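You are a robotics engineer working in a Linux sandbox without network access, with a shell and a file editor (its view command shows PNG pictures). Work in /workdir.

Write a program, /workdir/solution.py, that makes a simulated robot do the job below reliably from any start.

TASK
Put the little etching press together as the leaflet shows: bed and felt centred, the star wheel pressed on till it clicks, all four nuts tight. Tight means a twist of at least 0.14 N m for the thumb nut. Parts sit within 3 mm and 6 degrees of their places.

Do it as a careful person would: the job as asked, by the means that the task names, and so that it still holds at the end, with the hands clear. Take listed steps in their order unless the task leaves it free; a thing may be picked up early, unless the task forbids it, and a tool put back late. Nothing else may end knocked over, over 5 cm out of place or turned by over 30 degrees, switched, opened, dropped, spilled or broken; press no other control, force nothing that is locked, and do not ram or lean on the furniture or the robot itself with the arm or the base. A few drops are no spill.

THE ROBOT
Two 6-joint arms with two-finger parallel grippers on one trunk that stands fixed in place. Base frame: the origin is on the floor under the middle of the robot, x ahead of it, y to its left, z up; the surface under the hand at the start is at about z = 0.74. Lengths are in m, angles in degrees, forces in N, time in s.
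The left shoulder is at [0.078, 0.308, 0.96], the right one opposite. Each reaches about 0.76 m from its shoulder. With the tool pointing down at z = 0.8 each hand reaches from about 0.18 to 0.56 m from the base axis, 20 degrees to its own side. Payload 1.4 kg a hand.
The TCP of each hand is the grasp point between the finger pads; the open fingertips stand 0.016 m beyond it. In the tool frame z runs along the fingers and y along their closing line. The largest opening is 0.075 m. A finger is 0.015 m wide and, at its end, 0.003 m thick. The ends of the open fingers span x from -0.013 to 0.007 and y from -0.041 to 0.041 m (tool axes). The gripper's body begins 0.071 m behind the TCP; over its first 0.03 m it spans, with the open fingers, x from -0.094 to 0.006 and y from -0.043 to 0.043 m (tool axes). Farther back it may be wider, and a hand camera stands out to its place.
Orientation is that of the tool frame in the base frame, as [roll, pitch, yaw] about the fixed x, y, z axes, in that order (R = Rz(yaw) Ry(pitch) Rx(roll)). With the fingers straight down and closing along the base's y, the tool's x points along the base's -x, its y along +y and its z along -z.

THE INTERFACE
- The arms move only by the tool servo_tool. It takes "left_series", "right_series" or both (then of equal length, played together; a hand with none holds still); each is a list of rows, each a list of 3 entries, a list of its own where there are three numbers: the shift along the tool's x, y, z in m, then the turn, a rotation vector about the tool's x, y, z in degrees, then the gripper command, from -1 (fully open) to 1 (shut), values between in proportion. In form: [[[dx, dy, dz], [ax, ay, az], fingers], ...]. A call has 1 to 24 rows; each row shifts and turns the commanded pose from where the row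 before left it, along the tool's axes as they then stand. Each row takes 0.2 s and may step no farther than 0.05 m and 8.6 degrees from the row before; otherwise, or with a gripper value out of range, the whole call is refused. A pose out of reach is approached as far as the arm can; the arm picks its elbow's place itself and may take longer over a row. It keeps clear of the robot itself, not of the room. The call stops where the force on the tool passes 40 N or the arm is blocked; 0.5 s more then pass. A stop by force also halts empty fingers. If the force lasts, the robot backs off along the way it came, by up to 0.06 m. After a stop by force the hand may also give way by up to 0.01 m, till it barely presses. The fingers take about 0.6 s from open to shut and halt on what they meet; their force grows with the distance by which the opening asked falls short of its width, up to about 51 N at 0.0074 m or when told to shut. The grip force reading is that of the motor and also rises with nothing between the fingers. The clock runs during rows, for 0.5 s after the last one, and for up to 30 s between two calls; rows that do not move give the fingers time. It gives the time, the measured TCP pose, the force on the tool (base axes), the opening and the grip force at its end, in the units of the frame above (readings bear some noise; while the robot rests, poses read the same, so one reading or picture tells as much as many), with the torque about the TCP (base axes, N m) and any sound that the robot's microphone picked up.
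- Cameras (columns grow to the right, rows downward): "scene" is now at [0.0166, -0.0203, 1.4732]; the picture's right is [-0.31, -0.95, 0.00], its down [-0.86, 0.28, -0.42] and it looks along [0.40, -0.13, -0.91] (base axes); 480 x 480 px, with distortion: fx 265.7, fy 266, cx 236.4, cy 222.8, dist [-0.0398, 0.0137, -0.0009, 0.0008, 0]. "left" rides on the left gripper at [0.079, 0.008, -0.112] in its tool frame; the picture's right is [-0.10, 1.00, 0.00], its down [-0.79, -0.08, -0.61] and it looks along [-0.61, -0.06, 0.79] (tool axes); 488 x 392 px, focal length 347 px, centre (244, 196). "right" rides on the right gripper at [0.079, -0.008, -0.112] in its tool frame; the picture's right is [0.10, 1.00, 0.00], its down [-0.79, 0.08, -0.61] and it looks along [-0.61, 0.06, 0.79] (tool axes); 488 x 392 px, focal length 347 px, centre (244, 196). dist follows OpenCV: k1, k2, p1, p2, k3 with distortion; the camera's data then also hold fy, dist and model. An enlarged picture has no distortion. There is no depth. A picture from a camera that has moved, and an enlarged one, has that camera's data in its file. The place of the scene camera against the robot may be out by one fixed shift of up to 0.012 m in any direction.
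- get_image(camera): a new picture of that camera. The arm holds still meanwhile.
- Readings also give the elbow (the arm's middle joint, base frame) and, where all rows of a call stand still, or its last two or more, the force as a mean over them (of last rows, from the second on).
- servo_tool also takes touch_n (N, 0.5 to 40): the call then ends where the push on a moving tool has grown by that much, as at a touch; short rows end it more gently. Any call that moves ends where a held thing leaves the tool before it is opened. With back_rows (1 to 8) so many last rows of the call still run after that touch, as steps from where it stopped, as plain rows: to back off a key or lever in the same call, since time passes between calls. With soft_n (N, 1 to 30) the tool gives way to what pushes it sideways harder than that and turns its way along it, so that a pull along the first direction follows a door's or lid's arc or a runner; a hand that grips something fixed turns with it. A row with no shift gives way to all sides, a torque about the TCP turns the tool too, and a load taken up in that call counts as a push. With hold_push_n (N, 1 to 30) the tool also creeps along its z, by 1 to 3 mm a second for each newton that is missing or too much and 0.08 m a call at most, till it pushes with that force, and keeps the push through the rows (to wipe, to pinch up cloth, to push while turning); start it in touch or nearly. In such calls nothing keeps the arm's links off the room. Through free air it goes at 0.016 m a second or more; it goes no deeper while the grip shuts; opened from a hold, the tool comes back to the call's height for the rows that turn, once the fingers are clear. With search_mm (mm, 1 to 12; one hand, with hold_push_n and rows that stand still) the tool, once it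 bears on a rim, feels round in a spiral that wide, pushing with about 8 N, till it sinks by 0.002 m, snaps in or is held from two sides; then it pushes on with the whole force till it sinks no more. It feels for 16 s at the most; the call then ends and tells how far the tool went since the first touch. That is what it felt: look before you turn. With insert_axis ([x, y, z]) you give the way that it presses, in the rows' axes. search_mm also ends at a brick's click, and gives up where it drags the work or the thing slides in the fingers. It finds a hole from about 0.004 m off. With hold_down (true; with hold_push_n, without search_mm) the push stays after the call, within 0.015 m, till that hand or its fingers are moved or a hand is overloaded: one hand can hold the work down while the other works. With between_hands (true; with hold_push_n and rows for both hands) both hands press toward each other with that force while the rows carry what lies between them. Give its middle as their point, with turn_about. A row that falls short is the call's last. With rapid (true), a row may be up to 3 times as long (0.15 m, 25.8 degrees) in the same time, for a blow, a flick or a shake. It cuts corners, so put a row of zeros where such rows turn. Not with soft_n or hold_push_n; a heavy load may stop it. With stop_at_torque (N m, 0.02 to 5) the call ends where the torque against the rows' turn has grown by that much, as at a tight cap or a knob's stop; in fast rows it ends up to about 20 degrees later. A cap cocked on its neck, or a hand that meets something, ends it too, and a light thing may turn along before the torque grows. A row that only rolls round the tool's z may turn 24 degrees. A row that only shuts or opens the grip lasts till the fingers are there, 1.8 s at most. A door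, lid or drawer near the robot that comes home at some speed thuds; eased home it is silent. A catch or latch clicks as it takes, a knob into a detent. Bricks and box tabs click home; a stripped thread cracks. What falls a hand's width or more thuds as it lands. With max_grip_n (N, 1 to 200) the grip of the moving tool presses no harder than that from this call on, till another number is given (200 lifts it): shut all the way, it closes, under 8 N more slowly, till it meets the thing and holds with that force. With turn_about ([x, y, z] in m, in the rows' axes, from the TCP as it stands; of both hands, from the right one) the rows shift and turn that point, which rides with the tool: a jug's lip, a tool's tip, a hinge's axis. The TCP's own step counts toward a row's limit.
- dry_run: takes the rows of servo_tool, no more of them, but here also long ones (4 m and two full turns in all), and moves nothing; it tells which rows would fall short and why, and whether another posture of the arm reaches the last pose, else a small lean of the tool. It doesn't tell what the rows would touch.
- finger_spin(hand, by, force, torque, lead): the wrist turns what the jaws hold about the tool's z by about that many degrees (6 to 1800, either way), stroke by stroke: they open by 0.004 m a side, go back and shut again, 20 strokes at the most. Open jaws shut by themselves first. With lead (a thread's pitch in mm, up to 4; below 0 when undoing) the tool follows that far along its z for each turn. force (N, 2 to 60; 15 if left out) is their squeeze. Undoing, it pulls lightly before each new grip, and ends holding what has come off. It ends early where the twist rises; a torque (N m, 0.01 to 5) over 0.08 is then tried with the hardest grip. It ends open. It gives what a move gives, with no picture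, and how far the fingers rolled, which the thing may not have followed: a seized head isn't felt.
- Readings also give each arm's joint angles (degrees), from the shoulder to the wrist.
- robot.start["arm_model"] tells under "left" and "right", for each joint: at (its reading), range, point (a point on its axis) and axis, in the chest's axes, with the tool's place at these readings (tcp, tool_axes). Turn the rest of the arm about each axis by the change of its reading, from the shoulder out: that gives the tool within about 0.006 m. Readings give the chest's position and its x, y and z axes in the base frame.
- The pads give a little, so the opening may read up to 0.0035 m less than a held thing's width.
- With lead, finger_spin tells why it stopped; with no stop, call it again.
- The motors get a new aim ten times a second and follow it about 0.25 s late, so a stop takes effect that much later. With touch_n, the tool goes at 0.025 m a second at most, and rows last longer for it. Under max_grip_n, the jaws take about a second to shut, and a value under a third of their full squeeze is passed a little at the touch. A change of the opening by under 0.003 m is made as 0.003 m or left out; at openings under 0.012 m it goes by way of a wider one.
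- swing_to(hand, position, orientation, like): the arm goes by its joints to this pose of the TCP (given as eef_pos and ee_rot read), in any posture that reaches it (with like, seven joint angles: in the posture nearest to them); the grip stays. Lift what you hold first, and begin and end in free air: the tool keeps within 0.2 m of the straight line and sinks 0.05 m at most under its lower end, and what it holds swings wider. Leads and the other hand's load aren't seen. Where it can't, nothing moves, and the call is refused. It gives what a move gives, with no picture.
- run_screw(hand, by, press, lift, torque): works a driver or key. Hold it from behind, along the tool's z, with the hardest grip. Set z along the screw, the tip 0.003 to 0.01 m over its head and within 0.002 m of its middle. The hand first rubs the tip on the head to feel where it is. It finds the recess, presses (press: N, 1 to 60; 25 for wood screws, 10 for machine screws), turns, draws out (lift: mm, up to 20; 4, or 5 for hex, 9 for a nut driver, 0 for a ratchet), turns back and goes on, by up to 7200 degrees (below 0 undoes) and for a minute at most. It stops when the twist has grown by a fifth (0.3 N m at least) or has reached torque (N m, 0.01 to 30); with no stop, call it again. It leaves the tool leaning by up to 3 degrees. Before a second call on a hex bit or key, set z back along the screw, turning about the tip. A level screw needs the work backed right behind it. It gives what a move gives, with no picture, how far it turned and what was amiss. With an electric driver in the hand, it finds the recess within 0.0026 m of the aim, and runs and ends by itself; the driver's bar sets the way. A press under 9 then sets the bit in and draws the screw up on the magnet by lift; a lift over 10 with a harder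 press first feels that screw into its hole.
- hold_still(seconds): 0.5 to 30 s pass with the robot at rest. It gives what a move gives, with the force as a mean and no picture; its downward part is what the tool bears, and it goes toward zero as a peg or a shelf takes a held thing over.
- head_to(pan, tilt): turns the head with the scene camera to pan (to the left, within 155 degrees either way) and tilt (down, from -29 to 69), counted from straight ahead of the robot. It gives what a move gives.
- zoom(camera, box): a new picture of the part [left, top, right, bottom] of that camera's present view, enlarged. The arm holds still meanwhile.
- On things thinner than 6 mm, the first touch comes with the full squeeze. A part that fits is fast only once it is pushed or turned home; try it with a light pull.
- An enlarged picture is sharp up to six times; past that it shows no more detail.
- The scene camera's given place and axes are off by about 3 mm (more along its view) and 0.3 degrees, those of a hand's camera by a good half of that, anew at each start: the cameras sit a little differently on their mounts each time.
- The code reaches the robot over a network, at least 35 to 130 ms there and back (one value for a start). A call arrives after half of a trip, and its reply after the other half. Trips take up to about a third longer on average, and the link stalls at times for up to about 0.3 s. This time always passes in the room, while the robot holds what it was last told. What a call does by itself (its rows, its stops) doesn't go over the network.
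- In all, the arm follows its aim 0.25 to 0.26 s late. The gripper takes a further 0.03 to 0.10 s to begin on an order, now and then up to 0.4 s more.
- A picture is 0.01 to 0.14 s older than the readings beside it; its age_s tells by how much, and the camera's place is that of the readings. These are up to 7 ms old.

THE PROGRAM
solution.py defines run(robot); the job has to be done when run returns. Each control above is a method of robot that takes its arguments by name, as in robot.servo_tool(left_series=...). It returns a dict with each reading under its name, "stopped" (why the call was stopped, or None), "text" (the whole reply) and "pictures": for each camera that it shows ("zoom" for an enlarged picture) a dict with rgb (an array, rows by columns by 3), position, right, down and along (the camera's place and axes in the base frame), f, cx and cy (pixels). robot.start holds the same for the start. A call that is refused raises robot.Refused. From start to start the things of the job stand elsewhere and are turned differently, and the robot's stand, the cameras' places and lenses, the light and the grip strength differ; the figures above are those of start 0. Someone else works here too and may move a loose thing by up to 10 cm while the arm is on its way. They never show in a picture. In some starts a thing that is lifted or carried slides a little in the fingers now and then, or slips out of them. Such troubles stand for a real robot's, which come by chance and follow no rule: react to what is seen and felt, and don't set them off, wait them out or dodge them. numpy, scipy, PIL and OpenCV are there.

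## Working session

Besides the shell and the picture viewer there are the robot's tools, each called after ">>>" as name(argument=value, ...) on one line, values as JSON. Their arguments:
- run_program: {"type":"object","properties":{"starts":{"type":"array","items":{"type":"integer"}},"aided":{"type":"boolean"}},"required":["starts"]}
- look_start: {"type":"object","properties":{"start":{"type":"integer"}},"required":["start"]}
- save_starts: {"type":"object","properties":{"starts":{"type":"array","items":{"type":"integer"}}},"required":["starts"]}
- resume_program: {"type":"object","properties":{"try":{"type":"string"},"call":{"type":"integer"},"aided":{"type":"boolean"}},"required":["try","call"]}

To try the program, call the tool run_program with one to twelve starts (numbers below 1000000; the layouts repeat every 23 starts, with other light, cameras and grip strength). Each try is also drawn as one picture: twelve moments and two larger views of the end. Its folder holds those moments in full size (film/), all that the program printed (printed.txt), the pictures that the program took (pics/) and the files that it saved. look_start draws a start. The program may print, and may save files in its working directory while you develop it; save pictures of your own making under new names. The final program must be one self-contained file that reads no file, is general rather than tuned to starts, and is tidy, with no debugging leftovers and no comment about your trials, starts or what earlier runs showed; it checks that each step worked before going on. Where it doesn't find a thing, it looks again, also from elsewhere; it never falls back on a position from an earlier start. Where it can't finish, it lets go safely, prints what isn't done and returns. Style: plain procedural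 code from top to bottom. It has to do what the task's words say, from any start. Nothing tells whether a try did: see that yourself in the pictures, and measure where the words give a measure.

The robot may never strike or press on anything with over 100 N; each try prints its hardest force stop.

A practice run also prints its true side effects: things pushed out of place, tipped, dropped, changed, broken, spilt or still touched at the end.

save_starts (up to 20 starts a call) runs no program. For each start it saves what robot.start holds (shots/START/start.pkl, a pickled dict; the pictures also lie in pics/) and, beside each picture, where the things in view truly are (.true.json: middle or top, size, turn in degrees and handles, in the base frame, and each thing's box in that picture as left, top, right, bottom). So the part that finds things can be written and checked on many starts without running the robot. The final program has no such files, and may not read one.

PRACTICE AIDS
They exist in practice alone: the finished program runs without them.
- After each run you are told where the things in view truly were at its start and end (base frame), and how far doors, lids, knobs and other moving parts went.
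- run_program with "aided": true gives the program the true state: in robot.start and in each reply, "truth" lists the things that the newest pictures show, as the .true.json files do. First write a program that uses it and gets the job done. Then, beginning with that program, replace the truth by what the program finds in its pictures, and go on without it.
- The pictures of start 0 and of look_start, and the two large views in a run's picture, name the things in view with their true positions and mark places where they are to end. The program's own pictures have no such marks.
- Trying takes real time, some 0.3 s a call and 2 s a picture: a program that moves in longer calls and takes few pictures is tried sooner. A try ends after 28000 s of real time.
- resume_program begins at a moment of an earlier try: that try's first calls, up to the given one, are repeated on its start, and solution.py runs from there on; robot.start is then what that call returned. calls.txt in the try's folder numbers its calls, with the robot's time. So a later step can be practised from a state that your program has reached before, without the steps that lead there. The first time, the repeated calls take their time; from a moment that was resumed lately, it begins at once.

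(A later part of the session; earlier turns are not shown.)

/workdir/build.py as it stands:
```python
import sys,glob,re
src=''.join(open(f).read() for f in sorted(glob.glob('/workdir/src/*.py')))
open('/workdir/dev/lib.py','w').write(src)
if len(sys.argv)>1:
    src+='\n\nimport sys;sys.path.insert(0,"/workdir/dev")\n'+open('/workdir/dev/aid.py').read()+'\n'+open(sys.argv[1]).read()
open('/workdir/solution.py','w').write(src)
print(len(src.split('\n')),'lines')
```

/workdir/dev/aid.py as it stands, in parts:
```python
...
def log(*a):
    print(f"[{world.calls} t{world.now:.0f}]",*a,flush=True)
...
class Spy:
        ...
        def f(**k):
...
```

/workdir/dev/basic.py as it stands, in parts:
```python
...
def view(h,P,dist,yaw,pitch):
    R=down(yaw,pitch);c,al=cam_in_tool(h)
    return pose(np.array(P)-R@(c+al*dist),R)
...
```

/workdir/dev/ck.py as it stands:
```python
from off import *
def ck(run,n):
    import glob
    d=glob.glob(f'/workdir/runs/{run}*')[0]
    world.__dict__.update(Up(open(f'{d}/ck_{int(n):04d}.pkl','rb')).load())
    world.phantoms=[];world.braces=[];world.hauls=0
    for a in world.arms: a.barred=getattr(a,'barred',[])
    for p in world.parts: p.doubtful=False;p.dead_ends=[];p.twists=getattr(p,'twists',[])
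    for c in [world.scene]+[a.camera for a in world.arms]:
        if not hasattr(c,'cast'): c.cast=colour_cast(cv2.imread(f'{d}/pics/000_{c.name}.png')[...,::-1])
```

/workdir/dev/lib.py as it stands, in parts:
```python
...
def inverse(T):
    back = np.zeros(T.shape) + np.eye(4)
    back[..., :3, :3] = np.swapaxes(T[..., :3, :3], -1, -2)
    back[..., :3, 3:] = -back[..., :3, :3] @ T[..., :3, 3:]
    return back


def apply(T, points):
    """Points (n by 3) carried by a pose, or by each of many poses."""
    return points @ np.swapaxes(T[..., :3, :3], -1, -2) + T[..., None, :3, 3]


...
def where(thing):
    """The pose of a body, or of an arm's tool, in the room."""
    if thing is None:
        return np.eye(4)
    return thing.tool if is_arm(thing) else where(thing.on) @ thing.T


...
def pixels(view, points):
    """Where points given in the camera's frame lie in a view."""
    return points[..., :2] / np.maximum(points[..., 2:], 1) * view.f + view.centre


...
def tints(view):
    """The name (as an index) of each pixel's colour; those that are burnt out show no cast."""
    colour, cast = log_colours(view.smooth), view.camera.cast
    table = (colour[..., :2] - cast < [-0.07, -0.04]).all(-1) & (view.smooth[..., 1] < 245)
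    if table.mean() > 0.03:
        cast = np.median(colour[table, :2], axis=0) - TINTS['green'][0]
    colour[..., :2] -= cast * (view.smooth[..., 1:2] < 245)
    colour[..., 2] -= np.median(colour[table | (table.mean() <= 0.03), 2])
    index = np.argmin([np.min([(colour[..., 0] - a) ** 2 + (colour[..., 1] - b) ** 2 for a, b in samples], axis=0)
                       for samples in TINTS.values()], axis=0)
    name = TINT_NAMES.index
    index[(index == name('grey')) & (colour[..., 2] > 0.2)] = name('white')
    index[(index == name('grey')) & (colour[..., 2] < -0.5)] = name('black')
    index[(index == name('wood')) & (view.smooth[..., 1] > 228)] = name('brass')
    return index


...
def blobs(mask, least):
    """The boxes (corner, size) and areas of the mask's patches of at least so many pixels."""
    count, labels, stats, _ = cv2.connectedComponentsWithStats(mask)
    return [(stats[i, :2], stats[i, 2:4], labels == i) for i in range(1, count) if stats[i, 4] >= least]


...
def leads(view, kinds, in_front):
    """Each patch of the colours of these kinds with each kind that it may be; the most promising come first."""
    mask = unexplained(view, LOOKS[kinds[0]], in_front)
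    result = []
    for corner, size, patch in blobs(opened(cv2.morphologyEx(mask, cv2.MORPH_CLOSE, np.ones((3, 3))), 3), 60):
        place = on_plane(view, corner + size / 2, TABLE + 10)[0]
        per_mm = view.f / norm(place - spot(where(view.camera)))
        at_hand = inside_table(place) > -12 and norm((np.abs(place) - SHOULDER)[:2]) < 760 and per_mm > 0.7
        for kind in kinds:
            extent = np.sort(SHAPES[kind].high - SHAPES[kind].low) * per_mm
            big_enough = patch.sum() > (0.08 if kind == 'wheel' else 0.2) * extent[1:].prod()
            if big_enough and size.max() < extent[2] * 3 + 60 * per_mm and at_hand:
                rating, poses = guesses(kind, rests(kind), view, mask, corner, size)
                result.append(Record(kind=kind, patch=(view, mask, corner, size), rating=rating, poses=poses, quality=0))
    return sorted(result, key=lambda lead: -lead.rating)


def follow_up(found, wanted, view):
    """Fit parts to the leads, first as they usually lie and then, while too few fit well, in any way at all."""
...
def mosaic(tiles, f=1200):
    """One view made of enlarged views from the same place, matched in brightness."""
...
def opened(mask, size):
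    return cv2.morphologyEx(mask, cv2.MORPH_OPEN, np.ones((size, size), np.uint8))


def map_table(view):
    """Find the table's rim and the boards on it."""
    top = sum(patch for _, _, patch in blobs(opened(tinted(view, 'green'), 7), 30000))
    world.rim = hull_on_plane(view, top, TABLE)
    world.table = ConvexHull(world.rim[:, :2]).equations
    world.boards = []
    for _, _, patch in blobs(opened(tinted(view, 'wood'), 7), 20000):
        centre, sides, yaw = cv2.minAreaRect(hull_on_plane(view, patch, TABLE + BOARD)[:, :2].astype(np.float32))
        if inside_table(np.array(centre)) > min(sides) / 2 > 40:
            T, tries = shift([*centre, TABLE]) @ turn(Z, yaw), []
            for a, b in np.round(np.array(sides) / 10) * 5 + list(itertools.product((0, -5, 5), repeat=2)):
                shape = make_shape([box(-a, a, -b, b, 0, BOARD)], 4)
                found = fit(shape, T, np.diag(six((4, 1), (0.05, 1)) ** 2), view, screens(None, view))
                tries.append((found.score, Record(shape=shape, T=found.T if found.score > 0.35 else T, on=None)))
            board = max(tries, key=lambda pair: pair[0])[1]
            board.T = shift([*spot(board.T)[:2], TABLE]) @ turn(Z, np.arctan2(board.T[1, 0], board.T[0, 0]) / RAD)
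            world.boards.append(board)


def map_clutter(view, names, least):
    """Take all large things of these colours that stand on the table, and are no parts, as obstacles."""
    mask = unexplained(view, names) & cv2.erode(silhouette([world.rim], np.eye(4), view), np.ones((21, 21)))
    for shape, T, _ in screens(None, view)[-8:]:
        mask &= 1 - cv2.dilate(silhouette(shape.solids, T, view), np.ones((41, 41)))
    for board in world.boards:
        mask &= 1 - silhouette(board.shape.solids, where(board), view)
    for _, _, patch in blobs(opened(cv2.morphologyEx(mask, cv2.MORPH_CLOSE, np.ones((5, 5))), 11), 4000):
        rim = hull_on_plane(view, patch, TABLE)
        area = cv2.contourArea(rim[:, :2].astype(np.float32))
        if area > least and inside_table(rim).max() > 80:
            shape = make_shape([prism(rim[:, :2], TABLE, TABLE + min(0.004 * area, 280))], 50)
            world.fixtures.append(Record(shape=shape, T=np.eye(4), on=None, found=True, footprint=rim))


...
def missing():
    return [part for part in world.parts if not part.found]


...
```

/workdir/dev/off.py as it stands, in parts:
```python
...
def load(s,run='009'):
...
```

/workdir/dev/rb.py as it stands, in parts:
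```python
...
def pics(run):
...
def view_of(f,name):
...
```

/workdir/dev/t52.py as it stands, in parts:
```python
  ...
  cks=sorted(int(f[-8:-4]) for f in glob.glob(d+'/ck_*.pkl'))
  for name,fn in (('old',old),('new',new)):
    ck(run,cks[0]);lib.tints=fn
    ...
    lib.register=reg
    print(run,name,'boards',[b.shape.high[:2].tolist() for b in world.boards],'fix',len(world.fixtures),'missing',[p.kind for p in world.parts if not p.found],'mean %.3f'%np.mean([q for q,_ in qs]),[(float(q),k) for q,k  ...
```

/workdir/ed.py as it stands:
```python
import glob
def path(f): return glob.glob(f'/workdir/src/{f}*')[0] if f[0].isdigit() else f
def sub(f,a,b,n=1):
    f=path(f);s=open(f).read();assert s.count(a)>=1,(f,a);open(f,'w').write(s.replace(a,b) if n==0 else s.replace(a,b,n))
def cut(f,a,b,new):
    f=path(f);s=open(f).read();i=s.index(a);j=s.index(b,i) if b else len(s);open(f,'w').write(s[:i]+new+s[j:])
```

View /tmp/a.png

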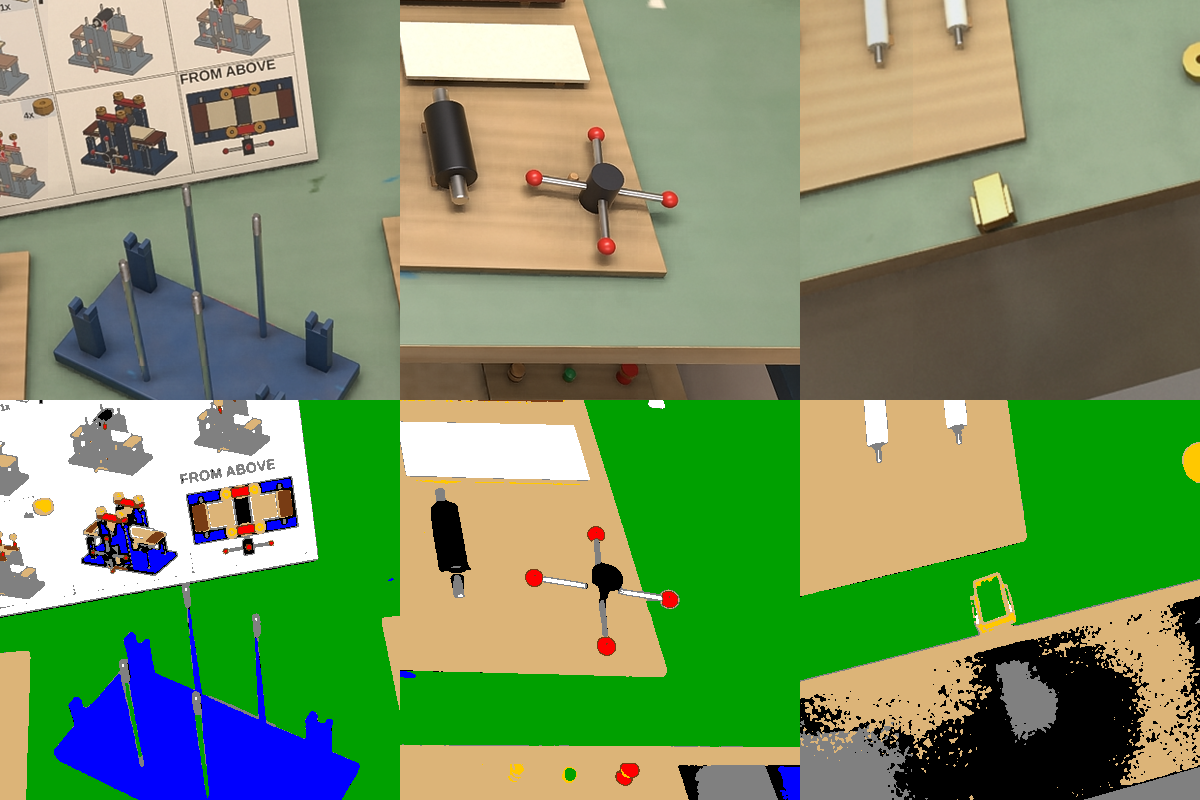

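```bash
cd /workdir; python3 - <<'EOF'
from ed import *
sub('55',"""    index[(index == name('wood')) & (view.smooth[..., 1] > 228)] = name('brass')
""","""    for plain, brightest in (('wood', 228), ('green', 238)):
        index[(index == name(plain)) & (view.smooth[..., 1] > brightest)] = name('brass')
""")
sub('55',"""    result = []
    for corner, size, patch in blobs(opened(cv2.morphologyEx(mask, cv2.MORPH_CLOSE, np.ones((3, 3))), 3), 60):
""","""    result, patches = [], blobs(opened(closed(mask, 3), 3), 60)
    if 'wheel' in kinds:
        patches += [patch for patch in blobs(closed(opened(closed(mask, 3), 3), 15), 60)
                    if not any(np.abs(patch[1] - size).max() < 8 and patch[2][whole].all() for _, size, whole in patches)]
    for corner, size, patch in patches:
""")
sub('55',"""def map_table(view):""","""def closed(mask, size):
    return cv2.morphologyEx(mask, cv2.MORPH_CLOSE, np.ones((size, size), np.uint8))


def map_table(view):""")
sub('55',"opened(cv2.morphologyEx(mask, cv2.MORPH_CLOSE, np.ones((5, 5))), 11)","opened(closed(mask, 5), 11)")
EOF
python3 build.py dev/x_go.py; cd dev; sed -i "s/for name,fn in (('old',old),('new',new)):/for name,fn in (('new',new),):/" t52.py; sed -i "s/,flush=True)/,[(float(q),k) for q,k in qs if k=='wheel'],spot(where(parts_of('wheel')[0])).round(),flush=True)/" t52.py
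(python3 t52.py 047_start46 047_start47 047_start53 047_start56 047_start57 047_start59 044_start28 044_start29 044_start31 044_start32 044_start35 044_start38 > /tmp/a.txt 2>&1 &  python3 t52.py 046_start40 046_start48 046_start52 046_start55 046_start58 046_start61 042_start85 042_start66 042_start72 042_start88 043_start25 043_start27 > /tmp/b.txt 2>&1; wait); grep -h "old\|new\|Error" /tmp/a.txt /tmp/b.txt | sed 's/boards.*fix/fix/'
```

```text
3668 lines
047_start46 new fix 7 missing [] mean 0.796 [(0.68, 'felt'), (0.68, 'top'), (0.7, 'drive')] [(0.76, 'wheel')] [ 316. -504.  749.]
047_start47 new fix 4 missing [] mean 0.779 [(0.67, 'felt'), (0.68, 'top'), (0.7, 'drive')] [(0.71, 'wheel')] [ 353. -418.  749.]
047_start53 new fix 4 missing ['block'] mean 0.777 [(0.63, 'nut'), (0.66, 'top'), (0.68, 'felt')] [(0.69, 'wheel')] [ 388. -445.  749.]
047_start56 new fix 4 missing [] mean 0.784 [(0.64, 'top'), (0.69, 'wheel'), (0.71, 'drive')] [(0.69, 'wheel')] [ 452. -388.  749.]
047_start57 new fix 4 missing [] mean 0.791 [(0.68, 'top'), (0.7, 'drive'), (0.73, 'nut')] [(0.74, 'wheel')] [ 462. -295.  749.]
047_start59 new fix 5 missing [] mean 0.776 [(0.65, 'drive'), (0.66, 'top'), (0.69, 'felt')] [(0.71, 'wheel')] [ 393. -383.  749.]
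044_start28 new fix 7 missing [] mean 0.781 [(0.64, 'nut'), (0.67, 'felt'), (0.7, 'top')] [(0.73, 'wheel')] [ 361. -421.  749.]
044_start29 new fix 3 missing [] mean 0.775 [(0.66, 'top'), (0.69, 'drive'), (0.7, 'felt')] [(0.71, 'wheel')] [ 417. -405.  749.]
044_start31 new fix 3 missing [] mean 0.797 [(0.67, 'top'), (0.72, 'drive'), (0.72, 'wheel')] [(0.72, 'wheel')] [ 448. -375.  749.]
044_start32 new fix 4 missing [] mean 0.793 [(0.69, 'drive'), (0.69, 'top'), (0.7, 'wheel')] [(0.7, 'wheel')] [ 465. -301.  749.]
044_start35 new fix 7 missing [] mean 0.776 [(0.65, 'felt'), (0.66, 'top'), (0.69, 'drive')] [(0.72, 'wheel')] [ 330. -439.  749.]
044_start38 new fix 3 missing [] mean 0.787 [(0.66, 'top'), (0.69, 'drive'), (0.71, 'wheel')] [(0.71, 'wheel')] [ 410. -340.  749.]
046_start40 new fix 4 missing [] mean 0.791 [(0.65, 'top'), (0.67, 'wheel'), (0.71, 'drive')] [(0.67, 'wheel')] [ 390. -461.  749.]
046_start48 new fix 4 missing [] mean 0.773 [(0.65, 'top'), (0.66, 'drive'), (0.66, 'wheel')] [(0.66, 'wheel')] [ 458. -359.  749.]
046_start52 new fix 5 missing [] mean 0.777 [(0.66, 'drive'), (0.66, 'top'), (0.73, 'wheel')] [(0.73, 'wheel')] [ 419. -405.  749.]
046_start55 new fix 3 missing [] mean 0.791 [(0.68, 'drive'), (0.68, 'top'), (0.68, 'wheel')] [(0.68, 'wheel')] [ 466. -300.  749.]
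046_start58 new fix 7 missing [] mean 0.782 [(0.64, 'felt'), (0.67, 'top'), (0.7, 'drive')] [(0.73, 'wheel')] [ 330. -438.  749.]
046_start61 new fix 3 missing [] mean 0.793 [(0.66, 'top'), (0.69, 'drive'), (0.72, 'wheel')] [(0.72, 'wheel')] [ 413. -338.  749.]
042_start85 new fix 3 missing [] mean 0.786 [(0.64, 'top'), (0.66, 'wheel'), (0.68, 'drive')] [(0.66, 'wheel')] [ 497. -344.  749.]
042_start66 new fix 4 missing [] mean 0.778 [(0.64, 'top'), (0.66, 'drive'), (0.74, 'felt')] [(0.74, 'wheel')] [ 456. -394.  749.]
042_start72 new fix 4 missing [] mean 0.778 [(0.67, 'drive'), (0.67, 'top'), (0.68, 'felt')] [(0.73, 'wheel')] [ 456. -223.  749.]
042_start88 new fix 3 missing [] mean 0.787 [(0.67, 'drive'), (0.67, 'top'), (0.73, 'wheel')] [(0.73, 'wheel')] [ 440. -237.  749.]
043_start25 new fix 3 missing [] mean 0.781 [(0.64, 'top'), (0.69, 'drive'), (0.7, 'wheel')] [(0.7, 'wheel')] [ 459. -360.  749.]
043_start27 new fix 3 missing [] mean 0.798 [(0.68, 'top'), (0.69, 'drive'), (0.75, 'guide')] [(0.77, 'wheel')] [ 443. -285.  749.]
```

```bash
cd /workdir/dev; cat > t54.py <<'EOF'
from rb import *
import lib
run='047_start53'
d,fs,cam=pics(run)
cks=sorted(int(f[-8:-4]) for f in glob.glob(d+'/ck_*.pkl'));ck(run,cks[0])
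tiles=[view_of(fs[n],'scene') for n in sorted(fs) if n<22 and json.load(open(fs[n]))['position'][2]>1.4]
v=lib.mosaic(tiles)
uv=pixels(v,apply(inverse(where(v.camera)),np.array([[297,63,750.]])))[0].astype(int)
print(v.smooth[uv[1]-12:uv[1]+13:6,uv[0]-12:uv[0]+13:6].round().tolist(),v.camera.cast)
print([p.kind for p in missing()])
L=lib.leads(v,['block'],False)
lib.follow_up(L,[p for p in missing()],v)
for l in L: print(l.patch[2:],round(l.rating,2),l.quality)
EOF
python3 t54.py
```

```text
[[[234.0, 234.0, 162.0], [233.0, 234.0, 162.0], [233.0, 229.0, 159.0], [220.0, 217.0, 160.0], [142.0, 152.0, 128.0]], [[234.0, 235.0, 166.0], [234.0, 235.0, 167.0], [235.0, 234.0, 162.0], [236.0, 234.0, 173.0], [134.0, 139.0, 113.0]], [[234.0, 236.0, 170.0], [235.0, 236.0, 172.0], [233.0, 234.0, 164.0], [219.0, 208.0, 147.0], [109.0, 108.0, 75.0]], [[235.0, 237.0, 174.0], [234.0, 237.0, 176.0], [234.0, 237.0, 174.0], [205.0, 191.0, 128.0], [135.0, 131.0, 89.0]], [[234.0, 237.0, 176.0], [235.0, 238.0, 180.0], [235.0, 238.0, 179.0], [228.0, 223.0, 161.0], [114.0, 102.0, 68.0]]] [ 0.01 -0.07]
['block']
(array([2114,  195], dtype=int32), array([43, 67], dtype=int32)) 0.35 0.36141607589967795
```

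```bash
cd /workdir; python3 - <<'EOF'
from ed import *
sub('55',"""    for plain, brightest in (('wood', 228), ('green', 238)):
        index[(index == name(plain)) & (view.smooth[..., 1] > brightest)] = name('brass')
""","""    index[np.isin(index, (name('wood'), name('green'))) & (view.smooth[..., 1] > 228)] = name('brass')
""")
EOF
python3 build.py dev/x_go.py; cd dev; python3 t54.py | tail -3; cat > t55.py <<'EOF'
# how bright does the table get in the start pictures
import glob,re,cv2,numpy as np
out=[]
for f in sorted(glob.glob('/workdir/runs/04*/pics/000_*.png'))+glob.glob('/workdir/shots/1???/pics/000_*.png'):
    rgb=cv2.GaussianBlur(cv2.imread(f)[...,::-1].astype(np.float32),(0,0),1)
    l=np.log(rgb+4);a,b=l[...,0]-l[...,1],l[...,2]-l[...,1]
    m=(a+b<-0.2)&(a<-0.03)&(b>-0.35)&(b<-0.03)
    out.append((np.percentile(rgb[m,1],[50,95,99]).round().tolist(),f))
for o in sorted(out,key=lambda o:-o[0][1])[:6]:print(o)
EOF
python3 t55.py; cd ..; cat src/85*
```

```text
3667 lines
['block']
(array([1216,  807], dtype=int32), array([43, 57], dtype=int32)) 0.64 0.6815507602185237
(array([2114,  195], dtype=int32), array([43, 67], dtype=int32)) 0.35 0.36141607589967795
([188.0, 215.0, 219.0], '/workdir/runs/047_start53/pics/000_left.png')
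([194.0, 214.0, 220.0], '/workdir/runs/042_start72/pics/000_scene.png')
([183.0, 210.0, 215.0], '/workdir/shots/1013/pics/000_left.png')
([195.0, 208.0, 212.0], '/workdir/shots/1018/pics/000_left.png')
([177.0, 205.0, 209.0], '/workdir/shots/1019/pics/000_right.png')
([178.0, 203.0, 207.0], '/workdir/shots/1010/pics/000_right.png')


# ---------------------------------------------------------------- bringing parts to their seats

def true_seat(kind, seat):
    """A seat, shifted sideways as far as the parts that form it are seen to be off their own places."""
    offsets = []
    for host in mounted():
        if (kind, host.kind) == ('felt', 'bed'):
            return shift(spot(host.T) * X) @ seat
        if (kind, host.kind) == ('wheel', 'drive'):
            offsets.append(spot(host.T, -70 * Y) - spot(SEATS['drive'][0], -70 * Y))
        elif kind in ('drive', 'top', 'block') and host.kind == 'cheek' and spot(host.T)[1] * spot(seat)[1] > -500:
            offsets.append(spot(host.T, 112 * Z) - spot(SEATS['cheek'][host.number], 112 * Z))
    return shift(np.mean(offsets or [0 * Z], axis=0).clip(-1.5, 1.5) * (way_out(kind) == 0)) @ seat


def seat_miss(part, seat):
    """The step from where a part is to its seat, in the base's axes."""
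    T, seat = inverse(where(world.base)) @ where(part), true_seat(part.kind, seat)
    miss = between(nearest_twin(part.kind, T, seat), seat)
    if part.kind in ROLLERS + ('nut', 'wheel'):
        miss[5 if part.kind == 'nut' else 4] = 0
    return miss


def height_over(part, seat):
    return -seat_miss(part, seat)[:3] @ way_out(part.kind)


def off_line(part, seat):
    """How far a part is to the side of the line along which it goes to its seat."""
    return norm(np.cross(seat_miss(part, seat)[:3], way_out(part.kind)))


def over_seat(arm, seat, height):
    """The pose of the tool that holds its load so far out from a seat."""
    kind = arm.load.kind
    return where(world.base) @ shift(height * way_out(kind)) @ true_seat(kind, seat) @ inverse(arm.load.T)


def measure(part, seat, cameras):
    """Look at a part, its seat and the press around that; say whether the part was seen."""
    points = np.concatenate([apply(T, part.shape.corners) for T in (where(part), where(world.base) @ seat)])
    kinds = ('cheek', 'drive', 'bridge') + LAYERS * (part.kind in LAYERS)
    near = [neighbour for neighbour in mounted() if neighbour is not part and neighbour.kind in kinds]
    bodies, seen = [world.base] + near + [part], []
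    for camera in cameras:
        before = inverse(where(cameras[0])) @ where(world.base)
        seen += look(camera, bodies, points, 25)
        moved = norm(between(before, inverse(where(cameras[0])) @ where(world.base))[:3])
        if camera is not cameras[0] and moved > 1.5:
            seen += look(cameras[0], bodies, points, 25)
    if world.base not in seen and world.base.last.amount > 60 and seek_base(surroundings([where(world.base)])):
        raise Trouble('the base has been moved')
    return part in seen


def second_look(arm, part, seat):
    """Have an empty hand look at a part and its seat from the side; say whether the part was seen."""
    if not go_to_see(arm, part):
        return False
    seen = measure(part, seat, [arm.camera])
    park(arm)
    return seen


def line_up(arm, seat, aside, height):
    """Bring the load, by sight, to so far out from a seat that is moved by aside."""
    part = arm.load
    run_up = plan_run_up(arm, arm.tool, where(world.base)[:3, :3] @ way_out(part.kind))
    arrive(arm, over_seat(arm, aside @ seat, height + 6), run_up)
    measure(part, seat, [arm.camera, world.scene])
    for attempt in range(5):
        arrive(arm, over_seat(arm, aside @ seat, height), run_up)
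        if not attempt:
            measure(part, seat, [arm.camera, world.scene])
        if off_line(part, aside @ seat) < 0.6 + 0.15 * attempt and abs(height_over(part, seat) - height) < 2.5:
            return


def push_in(arm, push, **options):
    """Push the load toward its seat with a force."""
    axis = arm.tool[:3, :3].T @ where(world.base)[:3, :3] @ -way_out(arm.load.kind)
    return servo([(arm, [arm.aim] * 10)], hold_push_n=push, insert_axis=axis.tolist(), **options)


def after_contact(arm, seat):
    """See how far out from its seat the load is, now that it may have been pushed about."""
    unsettle(arm)
    loosen(arm.load, six(0.3, 0.5))
    measure(arm.load, seat, [arm.camera, world.scene])
    return height_over(arm.load, seat)


def slanted(seat, side, over, share=1.0):
    """The move that lowers the end of a roller on one side (1, -1 or 0 for neither) and shifts it so far to that side."""
    return shift(spot(seat) + over * side * Y) @ turn(X, -6 * share * side) @ shift(-spot(seat))


def tuck_poses(arm, plan, aside, side):
    """The way of a roller into its narrow gap: low end first, then against that side so that the high end clears."""
    stages = [(-1.3, -4.5, 1), (4, -4.5, 1), (3.5, -8, 0.85), (1.5, -12, 0.3), (0, -15, 0)]
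    return [over_seat(arm, aside @ slanted(plan.seat, side, over, share) @ plan.seat, max(ENTRY[arm.load.kind] + height, plan.drop))
            for over, height, share in stages]


def low_sides(arm, plan):
    """The sides on which the end of a roller can go in first, the better one first."""
    def room(side):
        tools = np.array(tuck_poses(arm, plan, np.eye(4), side))
        return min(leeway(arm, tools).min(), leeway(arm, lifted(tools[0], 18)), room_along(arm, solve(arm, tools), 9, False).min())

    return sorted((side for side in SIGNS if room(side) > 1.5), key=room, reverse=True) or [0]


def enter(arm, plan, aside, side):
    """Line the load up and bring it a short way into the press; False if it is caught there."""
    part, entry = arm.load, ENTRY[arm.load.kind]
    if part.kind not in ROLLERS:
        line_up(arm, plan.seat, aside, entry + 3.5)
        return not feel_toward(arm, over_seat(arm, aside @ plan.seat, max(entry - 13, plan.drop or -2.5)), 1.6)
    line_up(arm, plan.seat, aside @ slanted(plan.seat, side, -1.3), entry + 6)
    creep(arm, tuck_poses(arm, plan, aside, side))
    return after_contact(arm, plan.seat) < max(entry - 9, plan.drop + 1.5) and abs(seat_miss(part, plan.seat)[3]) < 4.5


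def lower(arm, plan, aside, side, searching):
    """Move the load on until it is near enough to its seat to be let go; False if it gets stuck."""
    kind, end = arm.load.kind, plan.drop or -2.5
    stuck = not enter(arm, plan, aside, side)
    if stuck and kind in ROLLERS:
        return False
    if not stuck and ENTRY[kind] - 13 > end:
        stuck = feel_toward(arm, over_seat(arm, plan.seat, end), 5, 14)
    reached = np.inf
    while (height := after_contact(arm, plan.seat)) > plan.drop + (2 if stuck else 2.5 if kind == 'block' else 3.5):
        if height > reached - 2:
            return False
        reached = height
        if stuck and (height > ENTRY[kind] - 5 or kind == 'block'):
            if not searching or off_line(arm.load, plan.seat) > 4 or norm(seat_miss(arm.load, plan.seat)[3:]) > 8:
                return False
            push_in(arm, 8, search_mm=7)
            if off_line(arm.load, plan.seat) > 7:
                return False
        stuck = feel_toward(arm, over_seat(arm, plan.seat, end), 3, 14)
    return True


def lay_true(arm, plan):
    """Lift the bed or the felt a little and lay it down anew, until it is in the middle."""
    aside = np.zeros(3)
    for count in range(5):
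        if norm(seat_miss(arm.load, plan.seat)[:2] * [0.6, 1]) < 0.8 + 0.1 * count:
            return
        seat = shift(aside) @ plan.seat
        creep(arm, [lifted(arm.tool, 7), over_seat(arm, seat, plan.drop + 9), over_seat(arm, seat, plan.drop or -0.5)])
        after_contact(arm, plan.seat)
        aside += seat_miss(arm.load, plan.seat)[:3] * [0.7, 0.5, 0]


def insert(arm, plan):
    """Bring the load into its seat, after each failure a little to another side; return the plan that worked."""
    part, entry, out = arm.load, ENTRY[arm.load.kind], way_out(arm.load.kind)
    near, far = circle(0 * Z, out, 1.3, 5)[0][[0, 2, 4, 1, 3]], circle(0 * Z, out, 2.2, 6)[0][[0, 3, 1, 4, 2, 5]]
    unseen = 0
    for attempt, aside in enumerate([0 * Z] * (1 + (part.kind in ROLLERS + ('wheel',))) + [*near, 0 * Z, *far]):
        travel(arm, over_seat(arm, plan.seat, entry + 18))
        seen = measure(part, plan.seat, [arm.camera])
        if attempt in (1, 7) or not seen:
            seen |= second_look(other(arm), part, plan.seat)
        unseen = 0 if seen else unseen + 1
        if unseen > 1:
            raise Trouble(f'the {part.kind} is not seen in the fingers')
        sides = low_sides(arm, plan) if part.kind in ROLLERS else [0]
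        searching = attempt >= dict(wheel=2, block=2).get(part.kind, 7)
        if lower(arm, plan, shift(aside), sides[attempt % len(sides)], searching):
            if part.kind != 'nut' or start_thread(arm, plan.number):
                return plan
        slide(arm, over_seat(arm, plan.seat, entry + 10), 5)
        unsettle(arm)
        plan = seat_plan(arm, part, plan.number, inverse(part.T), arm.width)
        if not plan:
            raise Trouble(f'the {part.kind} has turned too far in the fingers')
    raise Trouble(f'the {part.kind} does not go in')


def sits(part, number):
    """Whether a part is in a seat; a nut, the wheel, the bed or the felt may have some way to go, and a roller has play."""
    seat = SEATS[part.kind][number]
    miss, height = seat_miss(part, seat), height_over(part, seat)
    deep = abs(height) < 2.5 or 0 < height < dict(nut=12, wheel=7).get(part.kind, 0)
    aside = norm(miss[:2] * [1, 0.6]) if part.kind in ROLLERS else \
        norm(miss[:2] * [0.2, 1]) if part.kind in LAYERS else off_line(part, seat)
    play = 5 if part.kind == 'nut' and height < 5 else 2.2
    return deep and aside < play and norm(miss[3:]) < dict(bridge=9, nut=9, wheel=6).get(part.kind, 4)


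def note_seated(part, number):
    """Note that a part sits in a seat: a roller can then be off only along its shaft, and the felt rides on the bed."""
    attach(part, world.base)
    part.seated, part.number = True, number
    B, seat = where(world.base), SEATS[part.kind][number]
    miss = seat_miss(part, seat)
    if part.kind in ROLLERS:
        restart(part, B @ nudge(part.T, miss * [1, 0, 1, 1, 0, 1]), ROLLER_PLAY, world.base)
    if part.kind in LAYERS:
        holder = parts_of('bed')[0] if part.kind == 'felt' else world.base
        restart(part, B @ nudge(true_seat(part.kind, seat), -miss * [1, 1, 0, 0, 0, 1]), LAYER_PLAY, holder)


def unseat(part):
    attach(part, None)
    part.seated, part.number, part.twists, part.tight = False, None, [], False


def release(arm, plan):
    """Let go of a part at its seat and check that it sits there."""
    part = arm.load
    let_go(arm, world.base)
    withdraw(arm)
    seat = lifted(plan.seat, ENTRY['nut'] - 0.5) if part.kind == 'nut' else plan.seat
    for again in (False, True):
        restart(part, where(world.base) @ seat, LAYER_PLAY if part.kind in LAYERS else six(1.5, 2), world.base)
        part.found = second_look(arm, part, seat) if again else measure(part, seat, [arm.camera, world.scene])
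        if part.kind == 'wheel' and world.clicked:
            part.T, part.found = nudge(part.T, seat_miss(part, seat)), True
        if part.found and sits(part, plan.number):
            return note_seated(part, plan.number)
    unseat(part)
    raise Trouble(f'the {part.kind} does not sit right')


def fetch(loose, number):
    """Take one of some loose parts such that it can go to a seat; return the arm and the plan, or None for now."""
    options = [(pick, part) for part in loose for pick in direct_picks(part, number, where(part))[:6]]
    best = Record(cost=np.inf)
    for pick, part in sorted(options, key=lambda option: option[0].cost):
        plan = seat_plan(pick.arm, part, number, pick.square, pick.width) if pick.cost < best.cost - 2 else None
        if plan and max(pick.cost, pick.own + plan.cost) < best.cost:
            best = Record(cost=max(pick.cost, pick.own + plan.cost), pick=pick, part=part)
    if best.cost == np.inf:
        return get_at(loose, shunned_by_base(), where(world.base))
    if take(best.part, best.pick):
        plan = seat_plan(best.pick.arm, best.part, number, inverse(best.part.T), best.pick.width)
        return (best.pick.arm, plan) if plan else stow(best.pick.arm)


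def advance(kind):
    """Do the next thing that brings a part of a kind nearer to its seat."""
    find_missing()
    loose = [part for part in loose_parts() if part.kind == kind]
    if not loose:
        for part in parts_of(kind):
            part.sought = False
        world.phantoms = []
        raise Trouble(f'a {kind} is not to be found')
    for part, number in itertools.product(loose, open_seats(kind)):
        if sits(part, number):
            return note_seated(part, number)
    strays = blockers(where(world.base)[None], kind == 'wheel')
    if strays and strays[0].kind != kind:
        return get_at(strays[:1], shunned_by_base(), where(world.base))
    number = open_seats(kind)[0]
    fetched = fetch(strays[:1] or loose, number)
    if fetched:
        arm, plan = fetched
        world.clicked &= kind != 'wheel'
        plan = insert(arm, plan)
        if kind in LAYERS:
            lay_true(arm, plan)
        if kind == 'wheel':
            attempt(press_home, arm, plan.seat, tries=1)
        release(arm, plan)


def mount(kind):
    """Bring all parts of a kind to their seats."""
    for _ in range(5 * len(SEATS[kind]) + 5):
        if open_seats(kind):
            advance(kind)
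    if open_seats(kind):
        raise Trouble(f'no headway with the {kind}')
    if kind == 'wheel' and not world.clicked:
        press_again(parts_of('wheel')[0])
        if not world.clicked:
            raise Trouble('the wheel does not click')
```

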